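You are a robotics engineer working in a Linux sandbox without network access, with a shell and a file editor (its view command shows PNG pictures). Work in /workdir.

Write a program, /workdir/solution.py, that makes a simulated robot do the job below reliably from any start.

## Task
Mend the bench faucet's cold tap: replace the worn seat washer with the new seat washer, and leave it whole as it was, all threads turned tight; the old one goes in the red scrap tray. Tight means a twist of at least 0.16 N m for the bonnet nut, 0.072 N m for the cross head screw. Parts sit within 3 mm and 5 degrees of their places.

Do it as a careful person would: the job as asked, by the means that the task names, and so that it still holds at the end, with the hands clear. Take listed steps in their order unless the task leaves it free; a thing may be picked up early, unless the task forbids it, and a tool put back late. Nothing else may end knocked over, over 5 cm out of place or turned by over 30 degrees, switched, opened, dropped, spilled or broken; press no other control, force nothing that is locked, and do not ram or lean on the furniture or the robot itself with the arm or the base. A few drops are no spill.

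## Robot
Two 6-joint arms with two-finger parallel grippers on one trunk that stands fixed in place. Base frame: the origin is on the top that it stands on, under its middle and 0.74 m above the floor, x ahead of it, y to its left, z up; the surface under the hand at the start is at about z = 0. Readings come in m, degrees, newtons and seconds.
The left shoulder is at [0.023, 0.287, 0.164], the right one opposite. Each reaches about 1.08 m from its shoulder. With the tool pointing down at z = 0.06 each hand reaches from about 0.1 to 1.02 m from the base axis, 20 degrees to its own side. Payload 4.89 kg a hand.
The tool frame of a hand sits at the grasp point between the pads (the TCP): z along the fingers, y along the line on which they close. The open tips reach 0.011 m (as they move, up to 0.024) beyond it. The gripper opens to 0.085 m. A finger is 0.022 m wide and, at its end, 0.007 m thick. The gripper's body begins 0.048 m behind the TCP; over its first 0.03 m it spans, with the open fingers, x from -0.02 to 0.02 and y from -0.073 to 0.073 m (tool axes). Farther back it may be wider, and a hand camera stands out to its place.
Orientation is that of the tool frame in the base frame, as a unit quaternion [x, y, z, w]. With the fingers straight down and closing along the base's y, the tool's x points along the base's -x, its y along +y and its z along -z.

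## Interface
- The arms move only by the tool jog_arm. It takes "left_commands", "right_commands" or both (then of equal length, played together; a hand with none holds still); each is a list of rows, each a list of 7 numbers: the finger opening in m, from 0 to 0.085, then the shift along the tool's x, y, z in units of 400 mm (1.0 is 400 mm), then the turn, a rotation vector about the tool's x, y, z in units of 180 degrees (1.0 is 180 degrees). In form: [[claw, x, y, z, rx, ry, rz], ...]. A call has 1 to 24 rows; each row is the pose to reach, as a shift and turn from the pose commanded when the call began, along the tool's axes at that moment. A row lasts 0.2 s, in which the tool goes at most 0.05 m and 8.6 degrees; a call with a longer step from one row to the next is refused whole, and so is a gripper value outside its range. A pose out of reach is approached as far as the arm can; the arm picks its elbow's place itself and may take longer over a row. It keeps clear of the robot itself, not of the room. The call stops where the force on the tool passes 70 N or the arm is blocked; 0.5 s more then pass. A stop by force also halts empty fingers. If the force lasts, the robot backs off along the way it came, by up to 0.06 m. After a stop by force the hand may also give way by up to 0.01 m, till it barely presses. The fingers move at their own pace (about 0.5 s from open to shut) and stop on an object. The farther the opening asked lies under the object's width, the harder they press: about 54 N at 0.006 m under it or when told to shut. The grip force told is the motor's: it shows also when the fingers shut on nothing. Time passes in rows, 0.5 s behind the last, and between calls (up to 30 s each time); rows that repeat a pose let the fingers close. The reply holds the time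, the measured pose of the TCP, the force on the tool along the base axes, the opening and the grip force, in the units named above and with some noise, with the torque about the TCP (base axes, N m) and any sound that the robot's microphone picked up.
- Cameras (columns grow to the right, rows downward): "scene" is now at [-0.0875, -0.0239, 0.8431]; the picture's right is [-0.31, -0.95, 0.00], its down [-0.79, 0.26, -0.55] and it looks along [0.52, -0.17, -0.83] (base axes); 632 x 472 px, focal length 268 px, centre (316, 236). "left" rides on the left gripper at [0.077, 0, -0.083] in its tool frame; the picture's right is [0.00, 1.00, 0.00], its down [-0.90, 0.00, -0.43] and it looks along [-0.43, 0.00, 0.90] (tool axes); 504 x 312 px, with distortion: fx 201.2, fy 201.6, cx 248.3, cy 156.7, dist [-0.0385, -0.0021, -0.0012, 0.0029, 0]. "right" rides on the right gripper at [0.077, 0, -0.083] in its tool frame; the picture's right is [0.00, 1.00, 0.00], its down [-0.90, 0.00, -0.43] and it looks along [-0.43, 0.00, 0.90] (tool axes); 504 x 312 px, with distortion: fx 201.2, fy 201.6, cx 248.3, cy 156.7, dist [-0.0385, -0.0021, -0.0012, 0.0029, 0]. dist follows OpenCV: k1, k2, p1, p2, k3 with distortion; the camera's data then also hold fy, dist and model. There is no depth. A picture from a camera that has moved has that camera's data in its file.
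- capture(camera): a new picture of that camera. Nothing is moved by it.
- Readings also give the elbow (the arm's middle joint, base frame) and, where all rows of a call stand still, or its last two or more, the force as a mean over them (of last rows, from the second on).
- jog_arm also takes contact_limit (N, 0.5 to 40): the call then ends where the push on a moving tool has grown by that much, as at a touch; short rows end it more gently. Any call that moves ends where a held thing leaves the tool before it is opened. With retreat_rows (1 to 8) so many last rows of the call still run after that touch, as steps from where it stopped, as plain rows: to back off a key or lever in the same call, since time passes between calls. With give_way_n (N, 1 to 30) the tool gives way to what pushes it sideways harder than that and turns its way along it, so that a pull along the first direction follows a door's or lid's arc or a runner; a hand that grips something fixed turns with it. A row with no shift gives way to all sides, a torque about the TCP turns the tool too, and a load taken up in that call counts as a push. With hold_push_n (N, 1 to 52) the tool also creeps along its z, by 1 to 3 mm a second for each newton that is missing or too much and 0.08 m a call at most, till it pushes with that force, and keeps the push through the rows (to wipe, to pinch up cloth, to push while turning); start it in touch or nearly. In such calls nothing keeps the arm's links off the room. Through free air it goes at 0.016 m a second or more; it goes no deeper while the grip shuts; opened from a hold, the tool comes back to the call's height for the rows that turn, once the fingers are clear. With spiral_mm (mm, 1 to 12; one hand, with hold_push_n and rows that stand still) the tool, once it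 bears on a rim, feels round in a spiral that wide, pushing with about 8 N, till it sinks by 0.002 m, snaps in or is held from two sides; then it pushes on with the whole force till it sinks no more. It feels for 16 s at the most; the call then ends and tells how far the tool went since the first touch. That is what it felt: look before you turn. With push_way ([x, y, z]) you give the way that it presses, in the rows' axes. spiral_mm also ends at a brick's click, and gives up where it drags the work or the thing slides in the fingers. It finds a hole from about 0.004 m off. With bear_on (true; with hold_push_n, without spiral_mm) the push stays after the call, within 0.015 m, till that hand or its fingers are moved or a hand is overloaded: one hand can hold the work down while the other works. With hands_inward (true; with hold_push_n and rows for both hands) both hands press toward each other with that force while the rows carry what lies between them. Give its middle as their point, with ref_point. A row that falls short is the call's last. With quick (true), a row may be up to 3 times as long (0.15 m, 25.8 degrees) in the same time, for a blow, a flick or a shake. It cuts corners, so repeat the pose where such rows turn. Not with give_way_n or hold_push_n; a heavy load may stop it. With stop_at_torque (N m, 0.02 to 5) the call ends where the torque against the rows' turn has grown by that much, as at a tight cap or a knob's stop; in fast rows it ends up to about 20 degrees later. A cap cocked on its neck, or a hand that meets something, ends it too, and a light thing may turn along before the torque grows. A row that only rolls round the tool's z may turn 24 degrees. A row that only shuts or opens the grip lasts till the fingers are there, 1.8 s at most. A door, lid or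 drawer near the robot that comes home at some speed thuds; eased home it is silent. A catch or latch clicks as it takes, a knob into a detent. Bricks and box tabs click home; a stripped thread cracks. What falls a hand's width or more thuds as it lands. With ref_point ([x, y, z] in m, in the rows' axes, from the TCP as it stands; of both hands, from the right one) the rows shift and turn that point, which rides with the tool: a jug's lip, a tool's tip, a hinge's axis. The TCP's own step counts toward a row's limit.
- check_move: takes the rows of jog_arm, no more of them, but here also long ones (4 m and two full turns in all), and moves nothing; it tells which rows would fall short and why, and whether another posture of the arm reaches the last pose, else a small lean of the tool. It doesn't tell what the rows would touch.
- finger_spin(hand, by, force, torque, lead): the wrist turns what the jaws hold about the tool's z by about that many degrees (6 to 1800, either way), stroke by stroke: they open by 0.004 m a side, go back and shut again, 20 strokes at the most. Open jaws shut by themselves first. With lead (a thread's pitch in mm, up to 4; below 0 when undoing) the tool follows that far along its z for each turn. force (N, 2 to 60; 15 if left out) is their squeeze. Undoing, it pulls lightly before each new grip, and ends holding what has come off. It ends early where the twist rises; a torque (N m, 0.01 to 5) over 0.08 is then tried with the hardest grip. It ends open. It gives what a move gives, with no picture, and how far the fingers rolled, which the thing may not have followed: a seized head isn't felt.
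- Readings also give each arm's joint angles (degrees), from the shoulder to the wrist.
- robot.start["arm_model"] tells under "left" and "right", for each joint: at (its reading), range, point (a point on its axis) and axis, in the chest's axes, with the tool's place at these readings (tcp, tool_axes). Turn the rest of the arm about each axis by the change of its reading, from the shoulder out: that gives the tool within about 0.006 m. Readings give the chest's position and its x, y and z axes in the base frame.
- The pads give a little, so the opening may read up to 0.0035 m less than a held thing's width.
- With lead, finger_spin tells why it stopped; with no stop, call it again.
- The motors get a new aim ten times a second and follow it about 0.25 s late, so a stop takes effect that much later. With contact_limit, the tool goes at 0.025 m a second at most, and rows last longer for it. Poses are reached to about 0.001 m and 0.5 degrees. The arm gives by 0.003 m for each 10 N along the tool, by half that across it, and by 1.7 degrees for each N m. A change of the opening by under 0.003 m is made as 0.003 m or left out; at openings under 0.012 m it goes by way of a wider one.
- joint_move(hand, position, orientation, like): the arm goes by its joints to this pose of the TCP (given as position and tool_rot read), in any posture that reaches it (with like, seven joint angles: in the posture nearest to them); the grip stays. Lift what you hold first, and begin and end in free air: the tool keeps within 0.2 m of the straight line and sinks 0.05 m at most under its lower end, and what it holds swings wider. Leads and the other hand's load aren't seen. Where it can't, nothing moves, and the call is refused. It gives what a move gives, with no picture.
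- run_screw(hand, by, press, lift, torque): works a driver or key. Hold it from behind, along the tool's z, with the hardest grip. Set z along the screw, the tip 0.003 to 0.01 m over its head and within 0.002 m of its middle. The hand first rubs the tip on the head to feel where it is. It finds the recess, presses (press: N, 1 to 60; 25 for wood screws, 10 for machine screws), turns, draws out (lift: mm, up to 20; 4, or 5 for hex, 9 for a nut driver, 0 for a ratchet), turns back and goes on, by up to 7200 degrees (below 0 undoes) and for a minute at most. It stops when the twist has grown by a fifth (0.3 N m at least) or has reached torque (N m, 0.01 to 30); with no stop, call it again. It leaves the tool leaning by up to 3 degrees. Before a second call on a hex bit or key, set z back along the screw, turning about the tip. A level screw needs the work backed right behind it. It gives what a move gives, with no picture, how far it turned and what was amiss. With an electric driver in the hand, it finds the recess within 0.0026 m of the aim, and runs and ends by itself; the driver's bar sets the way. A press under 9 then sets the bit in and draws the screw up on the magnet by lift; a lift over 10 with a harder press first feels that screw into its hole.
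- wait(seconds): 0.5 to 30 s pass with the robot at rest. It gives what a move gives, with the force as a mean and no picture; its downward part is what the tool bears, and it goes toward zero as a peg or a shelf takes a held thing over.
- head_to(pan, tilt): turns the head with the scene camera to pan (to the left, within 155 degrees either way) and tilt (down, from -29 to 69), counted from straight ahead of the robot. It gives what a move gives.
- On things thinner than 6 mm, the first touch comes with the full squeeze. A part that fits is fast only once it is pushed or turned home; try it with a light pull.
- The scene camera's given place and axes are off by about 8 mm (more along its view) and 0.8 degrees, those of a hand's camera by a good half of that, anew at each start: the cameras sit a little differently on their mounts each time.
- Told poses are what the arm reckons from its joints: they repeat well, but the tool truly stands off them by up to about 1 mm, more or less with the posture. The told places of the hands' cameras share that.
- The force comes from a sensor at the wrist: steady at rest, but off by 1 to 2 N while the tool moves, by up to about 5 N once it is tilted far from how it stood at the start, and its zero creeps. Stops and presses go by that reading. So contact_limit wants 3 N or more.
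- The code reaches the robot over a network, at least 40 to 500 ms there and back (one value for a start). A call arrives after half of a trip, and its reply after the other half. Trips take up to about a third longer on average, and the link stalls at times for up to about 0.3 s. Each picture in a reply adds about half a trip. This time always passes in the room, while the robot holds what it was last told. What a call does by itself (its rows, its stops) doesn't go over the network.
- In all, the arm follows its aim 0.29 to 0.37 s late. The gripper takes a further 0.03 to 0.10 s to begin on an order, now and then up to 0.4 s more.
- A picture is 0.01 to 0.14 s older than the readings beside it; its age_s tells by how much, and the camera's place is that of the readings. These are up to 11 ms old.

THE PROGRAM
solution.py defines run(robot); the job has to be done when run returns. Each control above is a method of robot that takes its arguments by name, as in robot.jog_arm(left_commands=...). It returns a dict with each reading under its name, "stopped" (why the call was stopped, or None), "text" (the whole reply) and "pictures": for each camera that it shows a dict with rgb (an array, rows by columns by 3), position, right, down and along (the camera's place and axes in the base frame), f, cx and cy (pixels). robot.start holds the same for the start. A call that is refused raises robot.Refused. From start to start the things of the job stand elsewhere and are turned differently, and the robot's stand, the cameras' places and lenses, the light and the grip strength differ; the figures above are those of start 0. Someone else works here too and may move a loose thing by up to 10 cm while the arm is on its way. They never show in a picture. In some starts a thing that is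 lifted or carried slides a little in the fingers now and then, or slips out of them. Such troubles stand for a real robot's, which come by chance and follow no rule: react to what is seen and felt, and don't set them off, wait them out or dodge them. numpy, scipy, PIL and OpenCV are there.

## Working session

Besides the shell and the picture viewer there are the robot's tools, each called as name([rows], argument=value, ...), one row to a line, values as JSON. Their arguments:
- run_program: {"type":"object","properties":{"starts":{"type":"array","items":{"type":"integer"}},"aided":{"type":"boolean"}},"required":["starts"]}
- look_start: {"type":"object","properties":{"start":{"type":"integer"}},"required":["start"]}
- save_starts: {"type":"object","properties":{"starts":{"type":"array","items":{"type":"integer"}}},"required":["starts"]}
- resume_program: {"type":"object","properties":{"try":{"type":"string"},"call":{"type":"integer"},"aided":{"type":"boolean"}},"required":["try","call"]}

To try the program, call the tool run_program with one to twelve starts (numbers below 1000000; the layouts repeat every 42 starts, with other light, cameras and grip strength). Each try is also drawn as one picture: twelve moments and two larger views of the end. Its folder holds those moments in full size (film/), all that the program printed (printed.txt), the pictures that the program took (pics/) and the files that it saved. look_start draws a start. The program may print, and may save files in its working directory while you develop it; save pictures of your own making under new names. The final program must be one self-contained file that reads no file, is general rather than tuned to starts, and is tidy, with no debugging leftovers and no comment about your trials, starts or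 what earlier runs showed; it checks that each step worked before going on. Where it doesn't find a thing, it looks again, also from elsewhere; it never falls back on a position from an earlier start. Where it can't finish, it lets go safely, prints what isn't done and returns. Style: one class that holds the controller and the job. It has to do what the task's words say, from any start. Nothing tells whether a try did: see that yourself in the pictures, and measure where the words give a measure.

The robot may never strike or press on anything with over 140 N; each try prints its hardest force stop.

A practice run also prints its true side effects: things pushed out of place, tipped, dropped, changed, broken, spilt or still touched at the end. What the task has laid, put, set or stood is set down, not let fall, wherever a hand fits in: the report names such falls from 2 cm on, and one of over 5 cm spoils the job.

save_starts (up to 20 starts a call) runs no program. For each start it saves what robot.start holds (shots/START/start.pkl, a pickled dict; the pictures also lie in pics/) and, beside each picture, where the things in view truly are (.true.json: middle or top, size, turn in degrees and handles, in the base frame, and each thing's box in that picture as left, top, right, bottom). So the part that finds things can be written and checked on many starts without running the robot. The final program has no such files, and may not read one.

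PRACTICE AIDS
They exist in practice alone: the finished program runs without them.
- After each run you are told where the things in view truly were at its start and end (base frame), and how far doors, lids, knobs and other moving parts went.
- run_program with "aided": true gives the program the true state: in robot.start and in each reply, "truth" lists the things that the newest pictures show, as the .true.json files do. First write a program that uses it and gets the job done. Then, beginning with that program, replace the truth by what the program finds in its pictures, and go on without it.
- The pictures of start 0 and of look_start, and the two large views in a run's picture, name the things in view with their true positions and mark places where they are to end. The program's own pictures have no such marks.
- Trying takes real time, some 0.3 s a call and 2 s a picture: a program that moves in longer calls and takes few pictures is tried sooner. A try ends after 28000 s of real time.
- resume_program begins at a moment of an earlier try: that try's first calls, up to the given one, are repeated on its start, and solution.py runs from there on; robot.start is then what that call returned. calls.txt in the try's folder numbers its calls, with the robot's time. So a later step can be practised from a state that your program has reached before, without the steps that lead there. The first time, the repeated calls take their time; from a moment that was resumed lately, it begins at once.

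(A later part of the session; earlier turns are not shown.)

View /workdir/runs/059_start6/film.png

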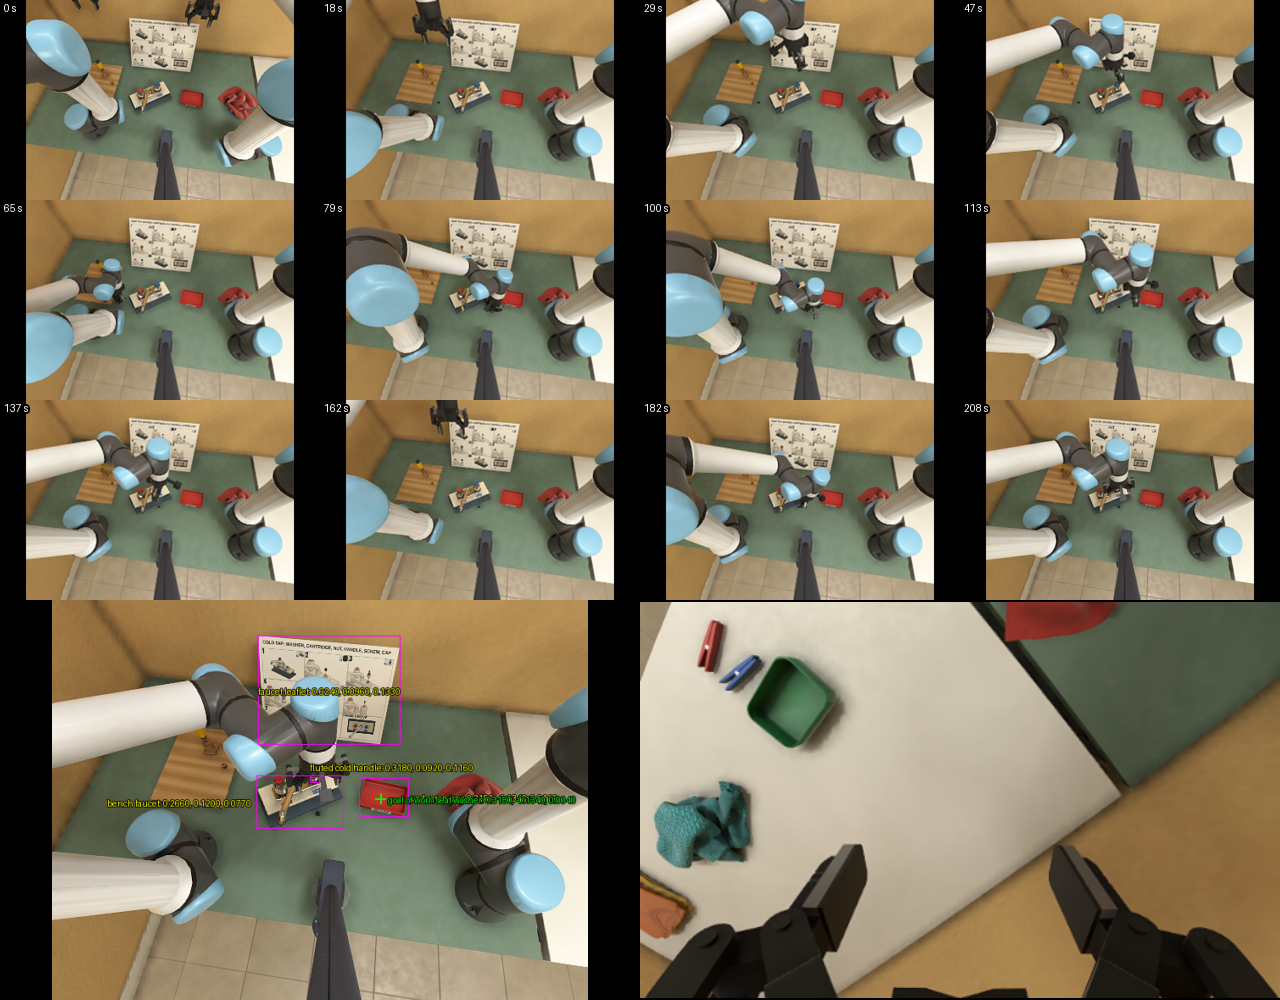

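```bash
cd /workdir && wc -l core.py && sed -n 1,420p core.py
```

```text
1554 core.py
"""Replaces the seat washer of the bench faucet's cold tap.

A pose is (x, y, z, yaw, lean): the TCP in the base frame in metres, then the turn about the
vertical and the lean about the closing line in degrees. At yaw 0 and lean 0 the fingers point
down and close along y; a positive lean tips the hand so that its camera is on top.
"""
from collections import namedtuple
from contextlib import suppress
from itertools import chain, cycle, islice, product

import cv2
import numpy as np
from scipy import ndimage
from scipy.optimize import least_squares
from scipy.spatial import cKDTree
from scipy.spatial.transform import Rotation

UP = np.array([0.0, 0.0, 1.0])
SIDE = {"left": 1, "right": -1}
OTHER = {"left": "right", "right": "left"}
OPEN = 0.085
FINGER_REACH = 0.0245
FINGER_HALF_WIDTH = 0.011
GIVE = 1 / 2700  # metres that the arm yields along the tool for each newton
WRIST_RANGE = 163
MARGIN = 0.025  # distance that the arm keeps from the room where it can
LEAST_MARGIN = 0.01

# Balls (x, y, z, radius) that cover the wrist, the gripper's body and its camera, in tool axes.
HAND_BALLS = [(0, 0, z, 0.04) for z in (-0.262, -0.22, -0.18, -0.14, -0.1)] + [
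    (0, 0.045, -0.065, 0.02), (0, -0.045, -0.065, 0.02), (0.077, 0, -0.09, 0.022)]
FINGER_ROOM = 0.06  # radius about the TCP that the open fingers sweep
LOOKOUT = {"left": (0.34, 0.25, 0.40, 0, 12), "right": (0.34, -0.25, 0.40, 0, 12)}
LOOKOUT_SHIFTS = [(-0.04, -0.2), (0, 0), (0.06, -0.05), (0.02, -0.4), (-0.06, 0), (0.12, -0.25)]  # ahead, outward
REST = {"left": (0.49, 0.287, 0.78, 0, -60), "right": (0.40, -0.72, 0.40, -45, 0)}

# width: across the grip; span: the gaps that the fingers may read there; grip: opening asked to hold it;
# foot: height of its underside when fitted; hang: TCP over its underside; sight: height over its underside
# of the middle of what a picture shows; pull: the most force that may draw it off;
# looks: the masks of a plan view that may show it.
Part = namedtuple("Part", "name width length span grip foot hang sight pull looks", defaults=[()])
CAP = Part("blue cap", 0.022, 0.014, (0.02, 0.0235), 0.015, 0.137, 0.029, 0.007, 46, ("blue",))
HANDLE = Part("handle", 0.040, 0.048, (0.0365, 0.042), 0.0, 0.092, 0.039, 0.042, 22, ("odd",))
NUT = Part("bonnet nut", 0.028, 0.026, (0.0272, 0.033), 0.0, 0.086, 0.0325, 0.013, 10, ("brass", "odd"))
CARTRIDGE = Part("cartridge", 0.021, 0.041, (0.018, 0.0225), 0.0, 0.093, 0.0275, 0.015, 55, ("pale",))
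WORN_WASHER = Part("worn washer", 0.014, 0.011, (0.0108, 0.0127), 0.007, 0.090, 0.0278, 0.006, 28)
NEW_WASHER = WORN_WASHER._replace(name="new washer")
SCREW = Part("screw", 0.009, 0.015, (0.007, 0.0095), 0.005, 0.130, 0.026, 0.004, 10, ("odd",))
DRIVER = Part("screwdriver", 0.026, 0.137, (0.024, 0.031), 0.0, 0.017, 0.107, 0.088, 10)

# Counted from a part's fitted height, clear: where it is free of the tap; slack: where it is surely in.
# sink: how far under its rim it is once in; shove: force to get it in, with the grip; push: force to get
# it home, with the fingertips; top: height that these meet, opened by spread.
Fit = namedtuple("Fit", "clear slack sink shove push top spread")
FITS = {
    NEW_WASHER: Fit(0.012, 0.0010, 0.0018, 14, 25, 0.0998, 0.0),
    CARTRIDGE: Fit(0.017, 0.0028, 0.0045, 0, 47, 0.1335, 0.0),
    NUT: Fit(0.057, 0.0160, None, 0, 0, 0.1120, 0.018),
    HANDLE: Fit(0.051, 0.0120, None, 0, 20, 0.1395, 0.018),
    SCREW: Fit(0.016, 0.0015, 0.002, 0, 0, 0.1452, 0.0),
    CAP: Fit(0.014, 0.0010, 0.0015, 25, 47, 0.1495, 0.0),
}

CAP_HEIGHT = 0.145
TAP_SPACING = 0.102
FAUCET_TOP = 0.155
DECK = (0.115, 0.045, 0.062)  # half length, half width and height of the faucet's deck
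PLATE_RADIUS = 0.026
BOARD_TOP = 0.009
STAND_TOP = 0.059
BENCH = ((0.3, 0), (0.3, 0.8), 0.001)  # middle, half size and cell of a plan view of the whole bench
TRAY_SIZE = (0.10, 0.14)
TRAY_RIM = 0.022
HANDLE_TOP = 0.140
SCREW_TIGHT = 0.138  # height of the driver's tip in the tight screw
SCREW_LOOSE = 0.143
SCREW_STROKES = 9  # strokes that it takes from tight to loose
SCREW_PITCH = 0.0008
SCREW_TWIST = 0.18
SCREW_LEAN = 77  # angle of the lying screw from the vertical
SCREW_HEAD = (-0.007, 0, 0.0215)  # where the fingers hold its head, in tool axes
TIP_TRIALS = [(0, 0), (1, 0), (-1, 0), (0, 1), (0, -1), (2, 0), (-2, 0), (1, 1), (-1, -1), (1, -1), (-1, 1),
              (3, 0), (-3, 0), (2, 1), (-2, -1), (2, -1), (-2, 1)]  # steps across the pads and along the closing line
NUT_PITCH = 0.0015
NUT_TWIST = 0.38

Blob = namedtuple("Blob", "centre short long angle fill")
# Where a loose part rests, the heading of its outline, the points of a low edge beside it,
# and whether it is known only as a change in the pictures.
Place = namedtuple("Place", "foot angle edge rough", defaults=[None, np.zeros((0, 3)), False])


class OutOfReach(RuntimeError):
    """The arm came to rest short of its aim."""


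class NotSeen(RuntimeError):
    """No picture shows the thing."""

    def __init__(self, what):
        super().__init__(f"the {what} is not to be seen")


class Missed(RuntimeError):
    """The fingers didn't get hold of a part on the tap."""


class Dropped(RuntimeError):
    """A part has slipped out of the fingers."""

    def __init__(self, part):
        super().__init__(f"the {part.name} has slipped out of the fingers")
        self.part = part


def unit(degrees):
    """Level unit vectors of these headings."""
    angle = np.radians(degrees)
    return np.stack([np.cos(angle), np.sin(angle), 0 * angle], -1)


def frame(pose):
    """Tool axes (as columns) of a pose or of an array of poses."""
    pose = np.asarray(pose, float)
    lean = np.radians(pose[..., 4:5])
    y = unit(pose[..., 3] + 90)
    z = -np.sin(lean) * unit(pose[..., 3]) - np.cos(lean) * UP
    return np.stack([np.cross(y, z), y, z], -1)


def pose_at(place, height, yaw, lean=0.0):
    return np.array([place[0], place[1], height, yaw, lean], float)


def shifted(pose, up=0.0, turn=0.0, back=0.0):
    """The pose raised, turned about the vertical, or drawn back along the fingers."""
    return pose + [*(up * UP - back * frame(pose)[:, 2]), turn, 0]


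def distance(a, b):
    """Level distance between places."""
    return np.linalg.norm(np.asarray(a)[..., :2] - np.asarray(b)[..., :2], axis=-1)


def plane(centre, height, half, cell):
    """A level grid of places."""
    xs, ys = (c + np.arange(-h, h, cell) for c, h in zip(centre, np.broadcast_to(half, 2)))
    return np.stack(np.broadcast_arrays(xs[:, None], ys, height), -1)


class FaucetMender:
    """Controller and job: one hand works at a time while the other rests out of its way."""

    def __init__(self, robot):
        self.robot = robot
        self.readings = robot.start
        chest = np.array(robot.start["chest position"])
        self.base = {h: chest + robot.start["arm_model"][h]["point"][0] for h in SIDE}
        self.hand = self.worker = "left"
        self.gap = {hand: OPEN for hand in SIDE}
        self.pose = self.aim = self.held = None
        self.tint, self.camera_error, self.first_pictures = {}, {}, {}
        self.tap = self.tap_yaw = self.tray = self.driver = self.driver_yaw = None
        self.wall, self.room = np.inf, cKDTree(np.zeros((1, 3)))
        self.free = self.off_mat = None
        self.axis_touches = []
        self.loose, self.parked, self.fitted_yaw = {}, {}, {}
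        self.dropped = []
        self.lookout_shifts = cycle(LOOKOUT_SHIFTS)
        self.tip = np.array([0.0, 0.0, DRIVER.hang])
        self.screw_level = SCREW_TIGHT
        self.todo = [
            ("survey the bench", "survey", ()),
            ("lay the new washer ready", "lay_ready", (NEW_WASHER,)),
            ("find the cold tap's axis", "find_axis", ()),
            ("take off the cap", "take_off", (CAP,)),
            ("undo the screw and take off the handle", "take_off_handle", ()),
            ("take off the bonnet nut", "take_off_nut", ()),
            ("pull the cartridge", "take_off", (CARTRIDGE,)),
            ("take out the worn washer", "take_off_worn_washer", ()),
            ("put the worn washer in the scrap tray", "scrap_worn_washer", ()),
            ("fit the new washer", "refit", (NEW_WASHER,)),
            ("fit the cartridge", "refit", (CARTRIDGE,)),
            ("fit and tighten the bonnet nut", "refit_nut", ()),
            ("fit the handle", "refit", (HANDLE,)),
            ("see the screw into the handle", "replace_screw", ()),
            ("tighten the screw", "tighten_screw", ()),
            ("fit the cap", "refit", (CAP,)),
            ("clear the hand", "clear_hand", ()),
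        ]

    # ------------------------------------------------------------------ moving

    def reading(self, name, hand=None):
        return np.array(self.readings[f"{hand or self.hand}_{name}"], float)

    def height(self):
        return self.reading("position")[2]

    def measured_axes(self, hand=None):
        return Rotation.from_quat(self.reading("tool_rot", hand)).as_matrix()

    def measured_pose(self, hand=None):
        """The pose as read, its yaw counted on in the way that the wrist is wound."""
        hand = hand or self.hand
        axes, joints = self.measured_axes(hand), self.reading("joint angles", hand)
        yaw = np.degrees(np.arctan2(-axes[0, 1], axes[1, 1]))
        wound = SIDE[hand] * (joints[-1] - joints[0])
        lean = np.degrees(np.arctan2(-axes[:, 2] @ unit(yaw), -axes[2, 2]))
        return np.array([*self.reading("position", hand), wound + (yaw - wound + 180) % 360 - 180, lean])

    def resync(self, share=1.0):
        """Draws the reckoned command toward the measured pose; right while nothing presses on the tool."""
        pose, axes = self.measured_pose(), self.measured_axes()
        if share < 1:
            pose = self.pose + share * (pose - self.pose)
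            turn = Rotation.from_matrix(self.aim[1].T @ axes).as_rotvec()
            axes = self.aim[1] @ Rotation.from_rotvec(share * turn).as_matrix()
        self.pose, self.aim = pose, (pose[:3], axes)

    def control(self, hand):
        self.hand = hand
        self.resync()

    def rows_to(self, poses):
        place, axes = self.aim
        shifts = (poses[:, :3] - place) @ axes / 0.4
        turns = Rotation.from_matrix(axes.T @ frame(poses)).as_rotvec() / np.pi
        long_way = abs(poses[:, 3] - self.pose[3]) > 180
        turns[long_way] *= 1 - 2 / np.linalg.norm(turns[long_way], axis=1, keepdims=True)
        return np.column_stack([np.full(len(poses), self.gap[self.hand]), shifts, turns])

    def jog(self, rows, **options):
        """Plays rows on the working hand. False if one of the stops asked for ended them."""
        commands = {self.hand + "_commands": np.asarray(rows, float).tolist()}
        self.readings = self.robot.jog_arm(**commands, **options)
        stop = self.readings["stopped"]
        short = "out of reach" in self.readings["text"]
        lost = self.held and not self.grips(self.held)
        if stop or short or lost:
            self.resync()
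        if lost:
            part, self.held = self.held, None
            raise Dropped(part)
        if stop and not {"contact_limit", "stop_at_torque"} & set(options):
            raise RuntimeError(f"the {self.hand} arm was stopped: {stop}")
        if short and not stop:
            raise OutOfReach(f"the {self.hand} arm fell short of its aim")
        return not stop

    def follow(self, target, step=0.04, **options):
        """Goes straight from the commanded pose to the target. False if a touch ended it."""
        change = target - self.pose
        count = int(max(np.linalg.norm(change[:3]) / step, np.hypot(*change[3:]) / 8)) + 1
        path = self.pose + change * np.r_[np.arange(1, count + 1) / count, 1][:, None]
        for poses in np.array_split(path, (len(path) + 20) // 21):
            if not self.jog(self.rows_to(poses), **options):
                return False
            self.pose, self.aim = poses[-1], (poses[-1, :3], frame(poses[-1]))
        return True

    def move(self, target, step=0.04):
        """A straight move that ends in free air, at the target or as near as the robot's own body allows."""
        try:
            self.follow(target, step)
        except OutOfReach:
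            if np.linalg.norm(self.pose[:3] - target[:3]) > 0.015:
                raise
        self.resync(0.3)

    def settle(self, target):
        """Moves in free air until the measured place is the target."""
        for _ in range(4):
            self.move(target)
            if np.linalg.norm(self.reading("position") - target[:3]) < 0.0007:
                break

    def feel(self, target, force=4, step=0.004):
        """Goes slowly toward the target until something is touched. True if it got there."""
        return self.follow(target, step, contact_limit=force)

    def roll(self, turn, up=0.0, pivot=(0, 0, 0), **options):
        """Turns the upright hand about the vertical through a pivot (tool axes). False if a stop ended it."""
        pivot = np.array([pivot[0], pivot[1], 0.0])
        count = int(abs(turn) / np.clip(0.06 / (np.linalg.norm(pivot) + 1e-6), 8, 23)) + 1
        if pivot.any():
            options["ref_point"] = pivot.tolist()
        for steps in np.array_split(np.ones(count), (count + 21) // 22):
            share = np.cumsum(np.r_[steps, 0, 0]) / count
            rows = np.zeros((len(share), 7))
            rows[:, 0], rows[:, 3], rows[:, 6] = self.gap[self.hand], -up / 0.4 * share, -turn / 180 * share
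            if not self.jog(rows, **options):
                return False
            place, axes = self.aim
            turned = axes @ Rotation.from_euler("z", -turn * share[-1], degrees=True).as_matrix()
            self.aim = (place + (axes - turned) @ pivot - up * share[-1] * axes[:, 2], turned)
            self.pose = np.array([*self.aim[0], self.pose[3] + turn * share[-1], self.pose[4]])
        return True

    def rise(self, up, step=0.015):
        self.move(shifted(self.pose, up=up), step)

    def bear(self, force):
        """Presses down with about this force on what the tool stands on; a negative force pulls."""
        self.follow(np.r_[self.pose[:2], self.height() - force * GIVE, self.pose[3:]], step=0.003)

    def relax(self):
        """Takes all strain off a hand that holds something fixed."""
        pose = self.measured_pose()
        self.follow(pose * [1, 1, 1, 1, abs(pose[4]) > 5], step=0.003)

    def touch_down(self, pose, above, below=0.005):
        """Comes down on something from above the pose. Gives how far over the pose it touched."""
        self.settle(shifted(pose, up=above))
        self.feel(shifted(pose, up=-below))
        return self.height() - pose[2]

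    def turn_to(self, yaw):
        if abs(yaw - self.pose[3]) > 1:
            self.roll(yaw - self.pose[3])

    def set_fingers(self, gap):
        self.gap[self.hand] = gap
        self.jog([[gap, 0, 0, 0, 0, 0, 0]] * 4)

    def grips(self, part):
        gap = self.reading("finger_gap")
        return max(part.width - 0.006, part.grip + 0.0012) < gap < np.hypot(part.width, part.length) + 0.002

    def holds_round_sides(self, part):
        return self.held is part and part.span[0] < self.reading("finger_gap") < part.span[1]

    def open_for(self, part, spare=0.015):
        self.held = None
        self.set_fingers(part.width + spare)

    def close_on(self, part):
        self.set_fingers(part.grip)
        self.held = part if self.grips(part) else None
        return self.held is not None

    # ---------------------------------------------------------------- planning

    def heading(self, hand, wrist):
        """Direction of the arm's upright plane for this place of the wrist."""
        out = np.asarray(wrist)[..., :2] - self.base[hand][:2]
        aside = np.arcsin(np.minimum(1, 0.1333 / np.linalg.norm(out, axis=-1)))
        return np.degrees(np.arctan2(out[..., 1], out[..., 0]) + SIDE[hand] * aside)

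    def yaws_at(self, place, yaw, period, near=None):
        """The yaws like this one that the wrist allows at a place, those nearest to near first."""
        middle = self.heading(self.hand, place)
        yaws = middle - WRIST_RANGE + (yaw - middle + WRIST_RANGE) % period + np.arange(0, 360, period)
        yaws = yaws[yaws <= middle + WRIST_RANGE]
        return sorted(yaws, key=lambda y: abs(y - (middle if near is None else near)))

    def nearest_yaw(self, place, yaw):
        """This yaw as the wrist has it at a place, or the nearest to it that the wrist allows."""
        middle = self.heading(self.hand, place)
        return middle + np.clip((yaw - middle + 180) % 360 - 180, 8 - WRIST_RANGE, WRIST_RANGE - 8)

    def arm_balls(self, hand, poses):
        """Centres and radii of balls that cover the arm, and how far it is from its own limits."""
        base, axes = self.base[hand], frame(poses)
        wrist = poses[:, :3] - 0.242 * axes[..., 2]
        heading = self.heading(hand, wrist)
        ahead, inward = unit(heading), unit(heading - 90 * SIDE[hand])
        link = np.cross(axes[..., 2], unit(heading + 90))
        link /= np.linalg.norm(link, axis=1, keepdims=True)
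        forearm_end = wrist - 0.0997 * link - 0.1333 * inward
        out, rise = np.sum((forearm_end - base) * ahead, 1), forearm_end[:, 2] - base[2]
        span = np.hypot(out, rise)
        slope = np.arctan2(rise, out) + np.arccos(np.clip((span ** 2 + 0.0268) / (0.85 * span), -1, 1))
        elbow = base + 0.425 * (np.cos(slope)[:, None] * ahead + np.sin(slope)[:, None] * UP)
        upper = [(base + (elbow - base) * k + 0.145 * inward, 0.06) for k in np.linspace(0, 1, 7)]
        lower = [(elbow + k * inward, 0.055) for k in (0.027, 0.087)]
        lower += [(elbow + (forearm_end - elbow) * k, 0.042) for k in np.linspace(0.15, 1, 6)]
        lower += [(forearm_end + k * inward, 0.04) for k in (-0.013, 0.06, 0.13)]
        tool = [(poses[:, :3] + axes @ ball[:3], ball[3]) for ball in HAND_BALLS]
        centres = np.stack([ball[0] for ball in upper + lower + tool], 1)
        radii = np.array([ball[1] for ball in upper + lower + tool])
        few, last = len(upper), len(tool)
        apart = np.linalg.norm(centres[:, :few, None] - centres[:, None, -last:], axis=-1)
        limits = [(apart - radii[:few, None] - radii[-last:]).min((1, 2)) - 0.003,
                  (distance(centres[:, -last:], base) - radii[-last:]).min(1) - 0.06,
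                  0.835 - span, span - 0.14, distance(wrist, base) - 0.13,
                  (WRIST_RANGE + 1 - abs(poses[:, 3] - heading)) * 0.05]
        return centres, radii, np.min(limits, 0)

    def clearance(self, hand, poses):
        """How far the arm stays from the room and from the robot itself in each pose."""
        poses = np.atleast_2d(poses)
        centres, radii, own = self.arm_balls(hand, poses)
        idle, idle_radii, _ = self.arm_balls(OTHER[hand], np.array([REST[OTHER[hand]]], float))
        from_idle = lambda places: (np.linalg.norm(places[..., None, :] - idle[0], axis=-1) - idle_radii).min(-1)
        gaps = [self.room.query(centres, distance_upper_bound=0.2)[0], centres[..., 2],
                self.wall - centres[..., 1], distance(centres, (0, 0)) - 0.045, from_idle(centres)]
        return np.min([own, (np.min(gaps, 0) - radii).min(1), from_idle(poses[:, :3]) - FINGER_ROOM], 0)

    def clearance_above(self, hand, poses):
        """The least clearance on the way straight down to each pose."""
        return np.min([self.clearance(hand, poses + np.array([0, 0, up, 0, 0])) for up in (0, 0.06, 0.12, 0.19)], 0)

    def reaches(self, corners):
        """Asks the robot whether the working arm gets along these corners and a little below the last."""
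        corners = [self.pose, *corners, shifted(corners[-1], up=-0.008)]
        poses = np.concatenate([np.linspace(a, b, 4)[1:] for a, b in zip(corners, corners[1:])])
        return "short" not in self.robot.check_move(**{self.hand + "_commands": self.rows_to(poses).tolist()})["text"]

    def carry_height(self):
        return FAUCET_TOP + 0.03 + (self.held.hang if self.held else FINGER_REACH)

    def route(self, goal, *onward):
        """Corners of a clear way to the goal, up, across and down, and on from there. None if there is none."""
        level = self.carry_height()
        above = lambda pose: shifted(pose, up=max(0, level - pose[2]))
        drawn_back = shifted(self.pose, back=0.05)
        starts = [[above(self.pose)]] + [[drawn_back, above(drawn_back)]] * int(abs(self.pose[4]) > 14)
        detours = [[pose_at(LOOKOUT[self.hand][:2] + np.array(shift), level + 0.02, (self.pose[3] + goal[3]) / 2)]
                   for shift in ((0.02, 0), (0.02, -0.2 * SIDE[self.hand]))]
```

```bash
cd /workdir && sed -n 420,830p core.py
```

```text
                   for shift in ((0.02, 0), (0.02, -0.2 * SIDE[self.hand]))]
        ways = []
        for start, detour in product(starts[::-1], [[]] + detours):
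            corners = [*start, *detour, above(goal), goal, *onward]
            poses = np.concatenate([np.linspace(a, b, 9)[1:] for a, b in zip(corners, corners[1:])])
            ways.append((min(MARGIN, self.clearance(self.hand, poses).min()) - 0.003 * len(detour), corners))
        ways.sort(key=lambda way: -way[0])
        return next((corners for room, corners in ways if room > 0 and self.reaches(corners)), None)

    def travel(self, goal):
        """Goes to a pose in free air over the top of everything on the bench."""
        if distance(goal, self.pose) > 0.015 or abs(goal[4] - self.pose[4]) > 2:
            corners = self.route(goal)
            if not corners:
                raise RuntimeError(f"the {self.hand} arm has no clear way")
            for corner in corners[:-1]:
                if np.abs(corner - self.pose).max() > 0.002 and np.abs(corner - goal).max() > 0:
                    self.move(corner)
        elif abs(goal[4]) < 1:
            self.turn_to(goal[3])
        self.move(goal)

    def hand_over(self):
        """Puts the working hand to rest and brings the other to its lookout."""
        self.travel(np.array(LOOKOUT[self.hand], float))
        self.move(np.array(REST[self.hand], float))
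        self.control(OTHER[self.hand])
        self.move(np.array(LOOKOUT[self.hand], float))

    def use(self, hand):
        if hand != self.hand:
            self.hand_over()
        if hand not in self.camera_error:
            self.calibrate_camera()

    def room_at(self, place):
        """The worker's least clearance upright over this place on the bench, at any yaw."""
        middle = self.heading(self.worker, place)
        poses = np.array([pose_at(place, 0.022, middle + turn) for turn in range(-150, 151, 50)])
        return self.clearance_above(self.worker, poses).min()

    def is_free(self, place, part, spacing=0.056):
        """Whether the worker has room at this place, so far from other parts and nearly as far from the mat's edges."""
        others = [other.foot for key, other in self.loose.items() if key is not part]
        return (distance(self.free, place).min() < 0.014 and distance(self.off_mat, place).min() > spacing - 0.02
                and all(distance(place, foot) > spacing for foot in others))

    def free_spots(self):
        """Empty places on the mat where the worker has room: the roomy ones first, by their distance from the tap."""
        spots = sorted(self.free, key=lambda spot: distance(spot, self.tap))
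        return (spot for spacing in (0.075, 0.064) for spot in spots if self.is_free(spot, self.held, spacing))

    # ------------------------------------------------------------------ seeing

    def snap(self):
        """A picture from the working hand, with colour layers that are zero on the bench's mat."""
        picture = dict(self.robot.capture(camera=self.hand)["pictures"][self.hand])
        logs = np.log(cv2.GaussianBlur(picture["rgb"].astype(np.float32), (0, 0), 0.7) + 4)
        layers = np.dstack([logs[..., 0] - logs[..., 1], logs[..., 2] - logs[..., 1], logs.mean(2)])
        if self.hand not in self.tint:
            bench = layers[:len(layers) * 3 // 5].reshape(-1, 3)
            greenest = np.median(bench[bench[:, 0] < np.percentile(bench[:, 0], 40)], 0)
            self.tint[self.hand] = np.median(bench[abs(bench - greenest)[:, :2].max(1) < 0.1], 0)
        picture["layers"] = layers - self.tint[self.hand]
        picture["error"] = self.camera_error.get(self.hand, np.zeros(6))
        picture["loose"] = dict(self.loose)
        return picture

    @staticmethod
    def camera(picture):
        """Place and axes (as rows) of a picture's camera, corrected for how it sits on its mount."""
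        axes = np.array([picture["right"], picture["down"], picture["along"]])
        error = picture["error"]
        return picture["position"] + error[:3] @ axes, Rotation.from_rotvec(error[3:]).as_matrix() @ axes

    def project(self, picture, places):
        """Pixels (column, row) of places in the base frame."""
        eye, axes = self.camera(picture)
        seen = (places - eye) @ axes.T
        x, y = np.moveaxis(seen[..., :2] / np.maximum(seen[..., 2:], 1e-3), -1, 0)
        k1, k2, p1, p2, k3 = picture["dist"]
        r2 = np.minimum(x * x + y * y, 3)
        scale = 1 + r2 * (k1 + r2 * (k2 + r2 * k3))
        return np.stack([picture["cx"] + picture["f"] * (x * scale + 2 * p1 * x * y + p2 * (r2 + 2 * x * x)),
                         picture["cy"] + picture["fy"] * (y * scale + p1 * (r2 + 2 * y * y) + 2 * p2 * x * y)], -1)

    def sample(self, picture, layers, places):
        """What three layers of a picture hold at a grid of places; not a number where it doesn't show them."""
        pixels = self.project(picture, places).astype(np.float32)
        return cv2.remap(layers, pixels, None, cv2.INTER_LINEAR, borderValue=(np.nan,) * 3)

    def plan_view(self, picture, centre, height, half, cell):
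        """The picture redrawn from above on a level plane: the cells' places and masks by colour."""
        places = plane(centre, height, half, cell)
        red, blue, light = np.moveaxis(self.sample(picture, picture["layers"], places), -1, 0)
        odd = (abs(red) > 0.16) | (abs(blue) > 0.2) | (abs(light + 0.25) > 0.8)
        return {"places": places, "cell": cell, "light": np.nan_to_num(light, nan=-3.0), "brown": red - blue,
                "warm": np.nan_to_num(red),
                "mat": (abs(red) < 0.12) & (abs(blue) < 0.14) & (abs(light + 0.17) < 0.73),
                "wood": (red - blue > 0.3) & (abs(red - 0.42) < 0.28) & (abs(blue + 0.37) < 0.33) & (light > -0.75),
                "shown": ~np.isnan(light),
                "odd": odd,
                "pale": odd & (light > -0.7),
                "brass": blue < -0.5,
                "blue": blue - red > 0.5,
                "red": (red > 0.65) & (blue > -0.3),
                "yellow": (blue < -0.75) & (red < 0.7)}

    @staticmethod
    def blobs(view, mask, least):
        """The mask's patches that are at least so wide, measured in metres."""
        found, cell, corner = [], view["cell"], view["places"][0, 0]
        for contour in cv2.findContours(mask.astype(np.uint8), cv2.RETR_EXTERNAL, cv2.CHAIN_APPROX_SIMPLE)[0]:
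            outline = np.ascontiguousarray(contour[:, :, ::-1])
            _, (first, second), angle = cv2.minAreaRect(outline)
            if min(first, second) * cell >= least:
                moments = cv2.moments(cv2.convexHull(outline))
                centre = corner + np.array([moments["m10"], moments["m01"], 0]) * cell / moments["m00"]
                found.append(Blob(centre, (min(first, second) + 1) * cell, (max(first, second) + 1) * cell,
                                  angle + 90 * (second > first), cv2.contourArea(outline) / (first * second)))
        return found

    def cap_blobs(self, view, colour):
        return [blob for blob in self.blobs(view, view[colour], 0.016)
                if blob.short < 0.029 and blob.long < 0.04 and blob.fill > 0.6]

    def find_caps(self, picture):
        """The blue and the red cap, known by their size and their distance from each other."""
        view = self.plan_view(picture, (0.33, 0), CAP_HEIGHT, (0.25, 0.55), 0.001)
        pairs = [(blue.centre, red.centre) for blue in self.cap_blobs(view, "blue")
                 for red in self.cap_blobs(view, "red") if abs(distance(blue.centre, red.centre) - TAP_SPACING) < 0.01]
        return min(pairs, key=lambda pair: abs(distance(*pair) - TAP_SPACING), default=None)

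    def find_driver(self, picture, near=(0.33, 0), half=(0.3, 0.75), cell=0.0015):
        """Middle of the driver's yellow handle; what looks yellow on the faucet is a reflection."""
        view = self.plan_view(picture, near, DRIVER.foot + DRIVER.sight, half, cell)
        faucet = self.tap - TAP_SPACING / 2 * unit(self.tap_yaw)
        blobs = [blob for blob in self.blobs(view, view["yellow"], 0.009)
                 if blob.short < 0.045 and blob.long < 0.13 and distance(blob.centre, faucet) > 0.19]
        return max(blobs, key=lambda blob: blob.short * blob.long).centre if blobs else None

    def find_tray(self, picture):
        view = self.plan_view(picture, (0.33, 0), TRAY_RIM, (0.33, 0.8), 0.002)
        misfit = lambda blob: max(abs(blob.short - TRAY_SIZE[0]), abs(blob.long - TRAY_SIZE[1]))
        return min((blob for blob in self.blobs(view, view["red"], 0.07) if misfit(blob) < 0.025 and blob.fill > 0.85),
                   key=misfit, default=None)

    def dark_spots(self, view, size):
        """Lone dark patches about so wide on mat, wood or tray, darkest first, each with how brown it is."""
        cells = size / view["cell"]
        smooth = ndimage.gaussian_filter(view["light"], cells / 5.6)
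        ring = np.round(1.1 * cells * unit(np.arange(0, 360, 22.5))[:, :2]).astype(int)
        around = lambda layer: np.array([np.roll(layer, shift, (0, 1)) for shift in ring])
        contrast = around(smooth).min(0) - smooth
        peaks = (contrast > 0.3) & (contrast == ndimage.maximum_filter(contrast, int(1.5 * cells)))
        peaks &= around(view["wood"] | view["mat"] | view["red"]).mean(0) > 0.7
        for peak in sorted(map(tuple, np.argwhere(peaks)), key=lambda peak: -contrast[peak]):
            dark = view["light"] < smooth[peak] + 0.6 * contrast[peak]
            dark &= distance(view["places"], view["places"][peak]) < 1.1 * size
            for blob in self.blobs(view, dark, 0.5 * size):
                if blob.long < 1.55 * size:
                    yield blob, np.median(view["brown"][dark])

    def stands_alone(self, part, picture, seen):
        """Whether what a picture shows at this point is neither an open finger nor one of the other things."""
        column, row = self.project(picture, seen) - [picture["cx"], picture["cy"]]
        if row > 0.2 * picture["f"] and abs(column) > 0.35 * picture["f"]:
            return False
        eye = self.camera(picture)[0]
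        low, *sight = eye + (seen - eye) * (np.r_[0.01, 0.05:0.15:0.01][:, None] - eye[2]) / (seen[2] - eye[2])
        others = [(place.foot, other.width * (1.3 if other.looks == part.looks else 0.8))
                  for other, place in self.loose.items() if other is not part]
        others += [(self.driver, 0.04), ((0, 0), 0.08)] + [(place, 0.1) for place in self.base.values()]
        return self.room.query(sight)[0].min() > 0.02 and all(distance(low, at) > radius for at, radius in others)

    def find_washer(self, part, picture, near, half, cell, bias):
        """A black washer, on the board or beside it.

        At the board's edge a positive bias favours its lying on the board, a negative one on the mat.
        """
        view = self.plan_view(picture, near, 0.01, half, cell)
        eye = self.camera(picture)[0]
        patches = ndimage.label(ndimage.binary_opening(view["wood"], iterations=round(0.003 / cell)))[0]
        for blob, brown in self.dark_spots(view, part.width):
            if blob.short < 0.0105 or brown > 0.8 or not self.stands_alone(part, picture, blob.centre):
                continue
            middles = part.sight + np.array([[0], [BOARD_TOP]])
            low, high = eye + (blob.centre - eye) * (middles - eye[2]) / (0.01 - eye[2]) - part.sight * UP
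            near = (patches > 0) & (distance(view["places"], low) < 0.045)
            board = view["places"][near]
            if len(board) > 20:
                nearest = patches[near] == patches[near][np.argmin(distance(board, low))]
                hull = cv2.convexHull(board[nearest, :2].astype(np.float32))
                inside = sum(cv2.pointPolygonTest(hull, tuple(place[:2]), True) for place in (low, high))
                if inside + 0.007 + bias > 0:
                    return Place(high)
            return Place(low, edge=board[::max(1, len(board) // 1500)])
        return None

    def find_part(self, part, picture, near, half=0.14, cell=0.0005, bias=0.0):
        """The place of a loose part: of the whole, lone patches of its size, the one nearest to near."""
        if not part.looks:
            return self.find_washer(part, picture, near, half, cell, bias)
        view = self.plan_view(picture, near, part.sight, half, cell)
        border = ~ndimage.binary_erosion(view["shown"], iterations=round(0.003 / cell))
        steps, (least, most) = round(0.002 / cell), sorted([part.width, part.length])
        for colour in part.looks:
            mask = ndimage.binary_opening(ndimage.binary_closing(view[colour], iterations=steps), iterations=steps)
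            patches = ndimage.label(mask)[0]
            blobs = [blob for blob in self.blobs(view, ~np.isin(patches, patches[border]) & mask, 0.5 * least)
                     if blob.short < 1.5 * part.width and 0.6 * part.width < blob.long < 1.8 * most
                     and self.stands_alone(part, picture, blob.centre)]
            if blobs:
                blob = min(blobs, key=lambda blob: distance(blob.centre, near))
                return Place(blob.centre * [1, 1, 0], blob.angle)
        return None

    def on_faucet(self, places):
        """Coordinates along and across the faucet, from its middle."""
        return [(places - self.tap) @ unit(self.tap_yaw + turn) + shift for turn, shift in ((0, TAP_SPACING / 2), (90, 0))]

    def change(self, first, picture):
        """For each pixel 1 if it shows something new, -1 if the same as at first or a shadow, 0 if it tells nothing."""
        now = picture["layers"] - np.median(picture["layers"] - first["layers"], (0, 1))
        low, high = (bound(first["layers"], (4, 4, 1)) for bound in (ndimage.minimum_filter, ndimage.maximum_filter))
        new = ((now < low - [0.07, 0.07, 0.3]) | (now > high + [0.07, 0.07, 0.17])).any(-1)
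        votes = np.where(new, 1, -1).astype(np.float32) * (np.maximum(now, high)[..., 2] > -0.9)
        known = [(self.tap + 0.08 * UP, 0.07, 0.024), (self.driver * [1, 1, 0] + STAND_TOP * UP, 0.1, 0.022)]
        known += [(place.foot, part.length, np.hypot(part.width, part.length) / 2 + 0.008)
                  for part, place in chain(first["loose"].items(), self.loose.items())]
        for foot, height, radius in known:
            rim = foot + radius * unit(np.arange(0, 360, 30))
            outline = self.project(picture, np.r_[rim, rim + height * UP]).clip(-3000, 3000).astype(np.int32)
            cv2.fillConvexPoly(votes, cv2.convexHull(outline), 0)
        return votes

    def ground(self):
        """The bench as a grid of places at the height of the mat, the board, the faucet's deck or the taps' plates."""
        middle, half, cell = BENCH
        views = (self.plan_view(first, middle, BOARD_TOP, half, cell) for first in self.first_pictures[self.hand])
        board = ndimage.binary_fill_holes(sum(1 * view["wood"] - view["mat"] for view in views) > 0)
        places = plane(middle, BOARD_TOP * board, half, cell)
        along, across = self.on_faucet(places)
        places[(abs(along) < DECK[0] + 0.004) & (abs(across) < DECK[1] + 0.004), 2] = DECK[2]
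        places[np.hypot(np.maximum(0, abs(along) - TAP_SPACING / 2), across) < PLATE_RADIUS, 2] = NUT.foot
        return places

    def find_change(self, part):
        """The rough place of a part: what is new on the bench or the deck since the first pictures.

        The screw shows less than any thing that was only nudged, so for it just a small, lone patch counts.
        """
        self.use(next(iter(self.first_pictures), self.hand))
        firsts, places = self.first_pictures[self.hand], self.ground()
        levels, middles = places[..., 2], places + min(part.width, part.length) / 2 * UP
        pictures = self.look_round([first["pose"] for first in firsts])
        votes = np.nan_to_num([self.sample(picture, self.change(first, picture), middles)
                               for first, picture in zip(firsts, pictures)])
        lead = np.maximum(votes, votes / 2).sum(0).clip(0) * (levels <= DECK[2]) * (distance(places, self.tap) < 0.45)
        smooth = ndimage.gaussian_filter(lead, 0.3 * np.sqrt(part.width * part.length) / BENCH[2])
        peaks = np.argwhere((smooth > 0.6) & (smooth == ndimage.maximum_filter(smooth, 41)))
        for peak in sorted(map(tuple, peaks), key=lambda peak: -smooth[peak]):
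            away = distance(places, places[peak])
            near = away < 0.8 * max(part.width, part.length)
            if part is not SCREW or smooth[~near & (away < 0.03)].max() < 0.3 * smooth[peak]:
                near &= abs(levels - levels[peak]) < 0.02
                foot = np.r_[np.average(places[near, :2], 0, lead[near] + 1e-9), levels[peak]]
                return Place(foot, None, places[(levels > foot[2]) & (away < 0.06)][::3], True)
        raise NotSeen(part.name)

    def find_screw(self, near):
        """The head of the screw as it lies on the open mat, and the heading from there to its tip."""
        view = self.plan_view(self.snap(), near, SCREW.sight, 0.025, 0.0002)
        steel = view["warm"] > np.median(view["warm"]) + 0.12
        head = view["places"].reshape(-1, 3)[ndimage.distance_transform_edt(steel).argmax()]
        shank = view["places"][steel & (abs(distance(view["places"], head) - 0.01) < 0.0035)] - head
        if len(shank) > 100:
            return Place(head * [1, 1, 0], np.degrees(np.arctan2(*shank.mean(0)[1::-1])))
        return None

    def search_part(self, part, pictures=()):
        """Finds a loose part by its looks or by what has changed; that comes first for one that was dropped."""
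        self.loose.pop(part, None)
        ways = [lambda: self.search(lambda picture: self.find_part(part, picture, *BENCH), part.name, pictures),
                lambda: self.find_change(part)]
        first, second = ways[::-1] if part in [SCREW, *self.dropped] else ways
        try:
            self.loose[part] = first()
        except NotSeen:
            self.loose[part] = second()

    def find_stand_hole(self, near):
        view = self.plan_view(self.snap(), near, STAND_TOP, 0.03, 0.0003)
        holes = [blob.centre for blob, _ in self.dark_spots(view, 0.007)]
        return min(holes, key=lambda hole: distance(hole, near), default=None)

    def search(self, find, what, pictures=()):
        """Looks in these pictures, then from one lookout after another, until find sees the thing."""
        for picture in chain(pictures, map(self.look_out, islice(self.lookout_shifts, len(LOOKOUT_SHIFTS)))):
            found = find(picture)
            if found is not None:
                return found
        raise NotSeen(what)

    def look_out(self, shift):
        lookout = np.array(LOOKOUT[self.hand], float) + [shift[0], shift[1] * SIDE[self.hand], 0, 0, 0]
        if self.route(lookout):
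            self.travel(lookout)
        return self.snap()

    def look_round(self, poses):
        self.open_wide()
        pictures = []
        for pose in poses:
            self.travel(pose)
            pictures.append({**self.snap(), "pose": pose})
        return pictures

    def sight_caps(self):
        """Takes the first pictures from all round the tap. Gives each cap seen: picture, 0 if cold or 1 if hot, pixel."""
        yaws = sorted(self.yaws_at(self.tap, self.tap_yaw, 90))
        poses = [pose_at(self.tap, 0.33, yaw) for yaw in yaws[::-1]] + [pose_at(self.tap, 0.23, yaw) for yaw in yaws]
        self.first_pictures[self.hand] = self.look_round(poses)
        sightings = []
        for picture, (number, colour) in product(self.first_pictures[self.hand], enumerate(("blue", "red"))):
            place = self.tap - number * TAP_SPACING * unit(self.tap_yaw)
            for blob in self.cap_blobs(self.plan_view(picture, place, CAP_HEIGHT, 0.035, 0.0004), colour)[:1]:
                sightings.append((picture, number, self.project(picture, blob.centre)))
        return sightings

    def calibrate_camera(self):
        """Learns from the two caps how the camera sits, and where the taps are."""
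        for _ in range(3):
            sightings = self.sight_caps()
            seen = np.bincount([number for _, number, _ in sightings], minlength=2)
            if seen.max() >= 4:
                break
            self.note_taps(*self.search(self.find_caps, "faucet"))
        else:
            raise RuntimeError("the caps are not to be seen from near by")

        def misfit(guess):
            places = np.column_stack([guess[6:].reshape(2, 2), [CAP_HEIGHT] * 2])
            errors = [self.project({**picture, "error": guess[:6]}, places[number]) - pixel
                      for picture, number, pixel in sightings]
            return np.r_[np.ravel(errors) / 0.6, guess[:3] / 0.004, guess[3:6] / 0.007]

        guess = np.r_[np.zeros(6), self.tap[:2], (self.tap - TAP_SPACING * unit(self.tap_yaw))[:2]]
        fit = least_squares(misfit, guess, x_scale=0.003, loss="soft_l1").x
        self.camera_error[self.hand] = fit[:6]
        self.first_pictures[self.hand] = [{**first, "error": fit[:6]} for first in self.first_pictures[self.hand]]
        if seen.min() >= 2:
            self.note_taps(fit[6:8], fit[8:10])

    def note_taps(self, cold, hot):
        self.tap = np.array([cold[0], cold[1], 0])
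        self.tap_yaw = np.degrees(np.arctan2(cold[1] - hot[1], cold[0] - hot[0]))

    def map_room(self, pictures):
        """Finds the side wall and the free mat, and stacks points where things stand."""
        cell = 0.01
        views = [self.plan_view(picture, (0.42, 0.05), 0.0, (0.35, 0.9), cell / 2) for picture in pictures]
        mat, wood, red = (ndimage.binary_opening(np.any([view[colour] for view in views], 0), iterations=2)[::2, ::2]
                          for colour in ("mat", "wood", "red"))
        places = views[0]["places"][::2, ::2]
        self.wall = places[0, mat.sum(0) >= 5, 1].max() + cell
        self.off_mat = places[~mat]
        self.free = places[ndimage.distance_transform_edt(np.pad(mat, 1))[1:-1, 1:-1] * cell > 0.035][::2]
        patches = ndimage.label(wood)[0]
        board = np.isin(patches, patches[wood & (distance(places, self.driver) < 0.06)])
        low = mat | ndimage.binary_fill_holes(board) | (places[..., 0] < 0.16)
        tall = ndimage.binary_opening(~low & ~red & (places[..., 0] > 0.38), np.ones((7, 7)))
        behind_front = places[..., 0] - np.maximum.accumulate(places[..., 0] * ~tall)
        heights = np.minimum(0.27, 2.7 * np.maximum(cell * (ndimage.distance_transform_edt(~low) - 1), behind_front))
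        along, across = self.on_faucet(places)
        known = (abs(along) < 0.17) & (abs(across) < 0.1) | (distance(places, self.tray.centre) < 0.1)
        heights[known] = 0.02 * ~low[known]
        in_tray = [abs((places - self.tray.centre) @ unit(self.tray.angle + turn)) < size / 2 - 0.008
                   for turn, size in zip((90, 0), TRAY_SIZE)]
        heights[np.all(in_tray, 0)] = 0
        heights[(abs(along) < DECK[0] + cell) & (abs(across) < DECK[1] + cell)] = DECK[2] - 0.002
        spout = [(-0.1 * k, -0.115 * k) for k in np.linspace(0, 1, 17)]
        for a, b in [(TAP_SPACING / 2, 0), (-TAP_SPACING / 2, 0)] + spout:
            heights[np.hypot(along - a, across - b) < (0.008 if b else 0.018)] = FAUCET_TOP
        heights[distance(places, self.driver) < 0.018] = FAUCET_TOP
        tops = (places + heights[..., None] * UP).reshape(-1, 3)
        points = (tops - np.arange(0, 0.27, 0.02)[:, None, None] * UP).reshape(-1, 3)
        self.room = cKDTree(points[points[:, 2] > 0.012])

    # ------------------------------------------------------------ handling parts

    def open_wide(self):
        self.gap[self.hand] = OPEN

    def over_tap(self, part, yaw, up=0.0):
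        return pose_at(self.tap, part.foot + part.hang + up, yaw)

    def hover_over_tap(self, yaw):
        self.travel(pose_at(self.tap, self.carry_height(), yaw))

    def note_axis(self):
        """Shut on something fixed, the hand is drawn onto the tap's axis along the closing line."""
        self.axis_touches = self.axis_touches[-5:] + [(self.measured_axes()[:2, 1], self.reading("position")[:2])]
        lines = np.array([line for line, _ in self.axis_touches] + list(0.3 * np.eye(2)))
        offsets = [line @ (place - self.tap[:2]) for line, place in self.axis_touches] + [0, 0]
        self.tap = self.tap + [*np.linalg.lstsq(lines, np.array(offsets), rcond=None)[0], 0]

    def grip_at_tap(self, part, yaw):
        self.hover_over_tap(yaw)
        self.open_for(part)
        self.settle(pose_at(self.tap, FAUCET_TOP + 0.003 + FINGER_REACH, yaw))
```

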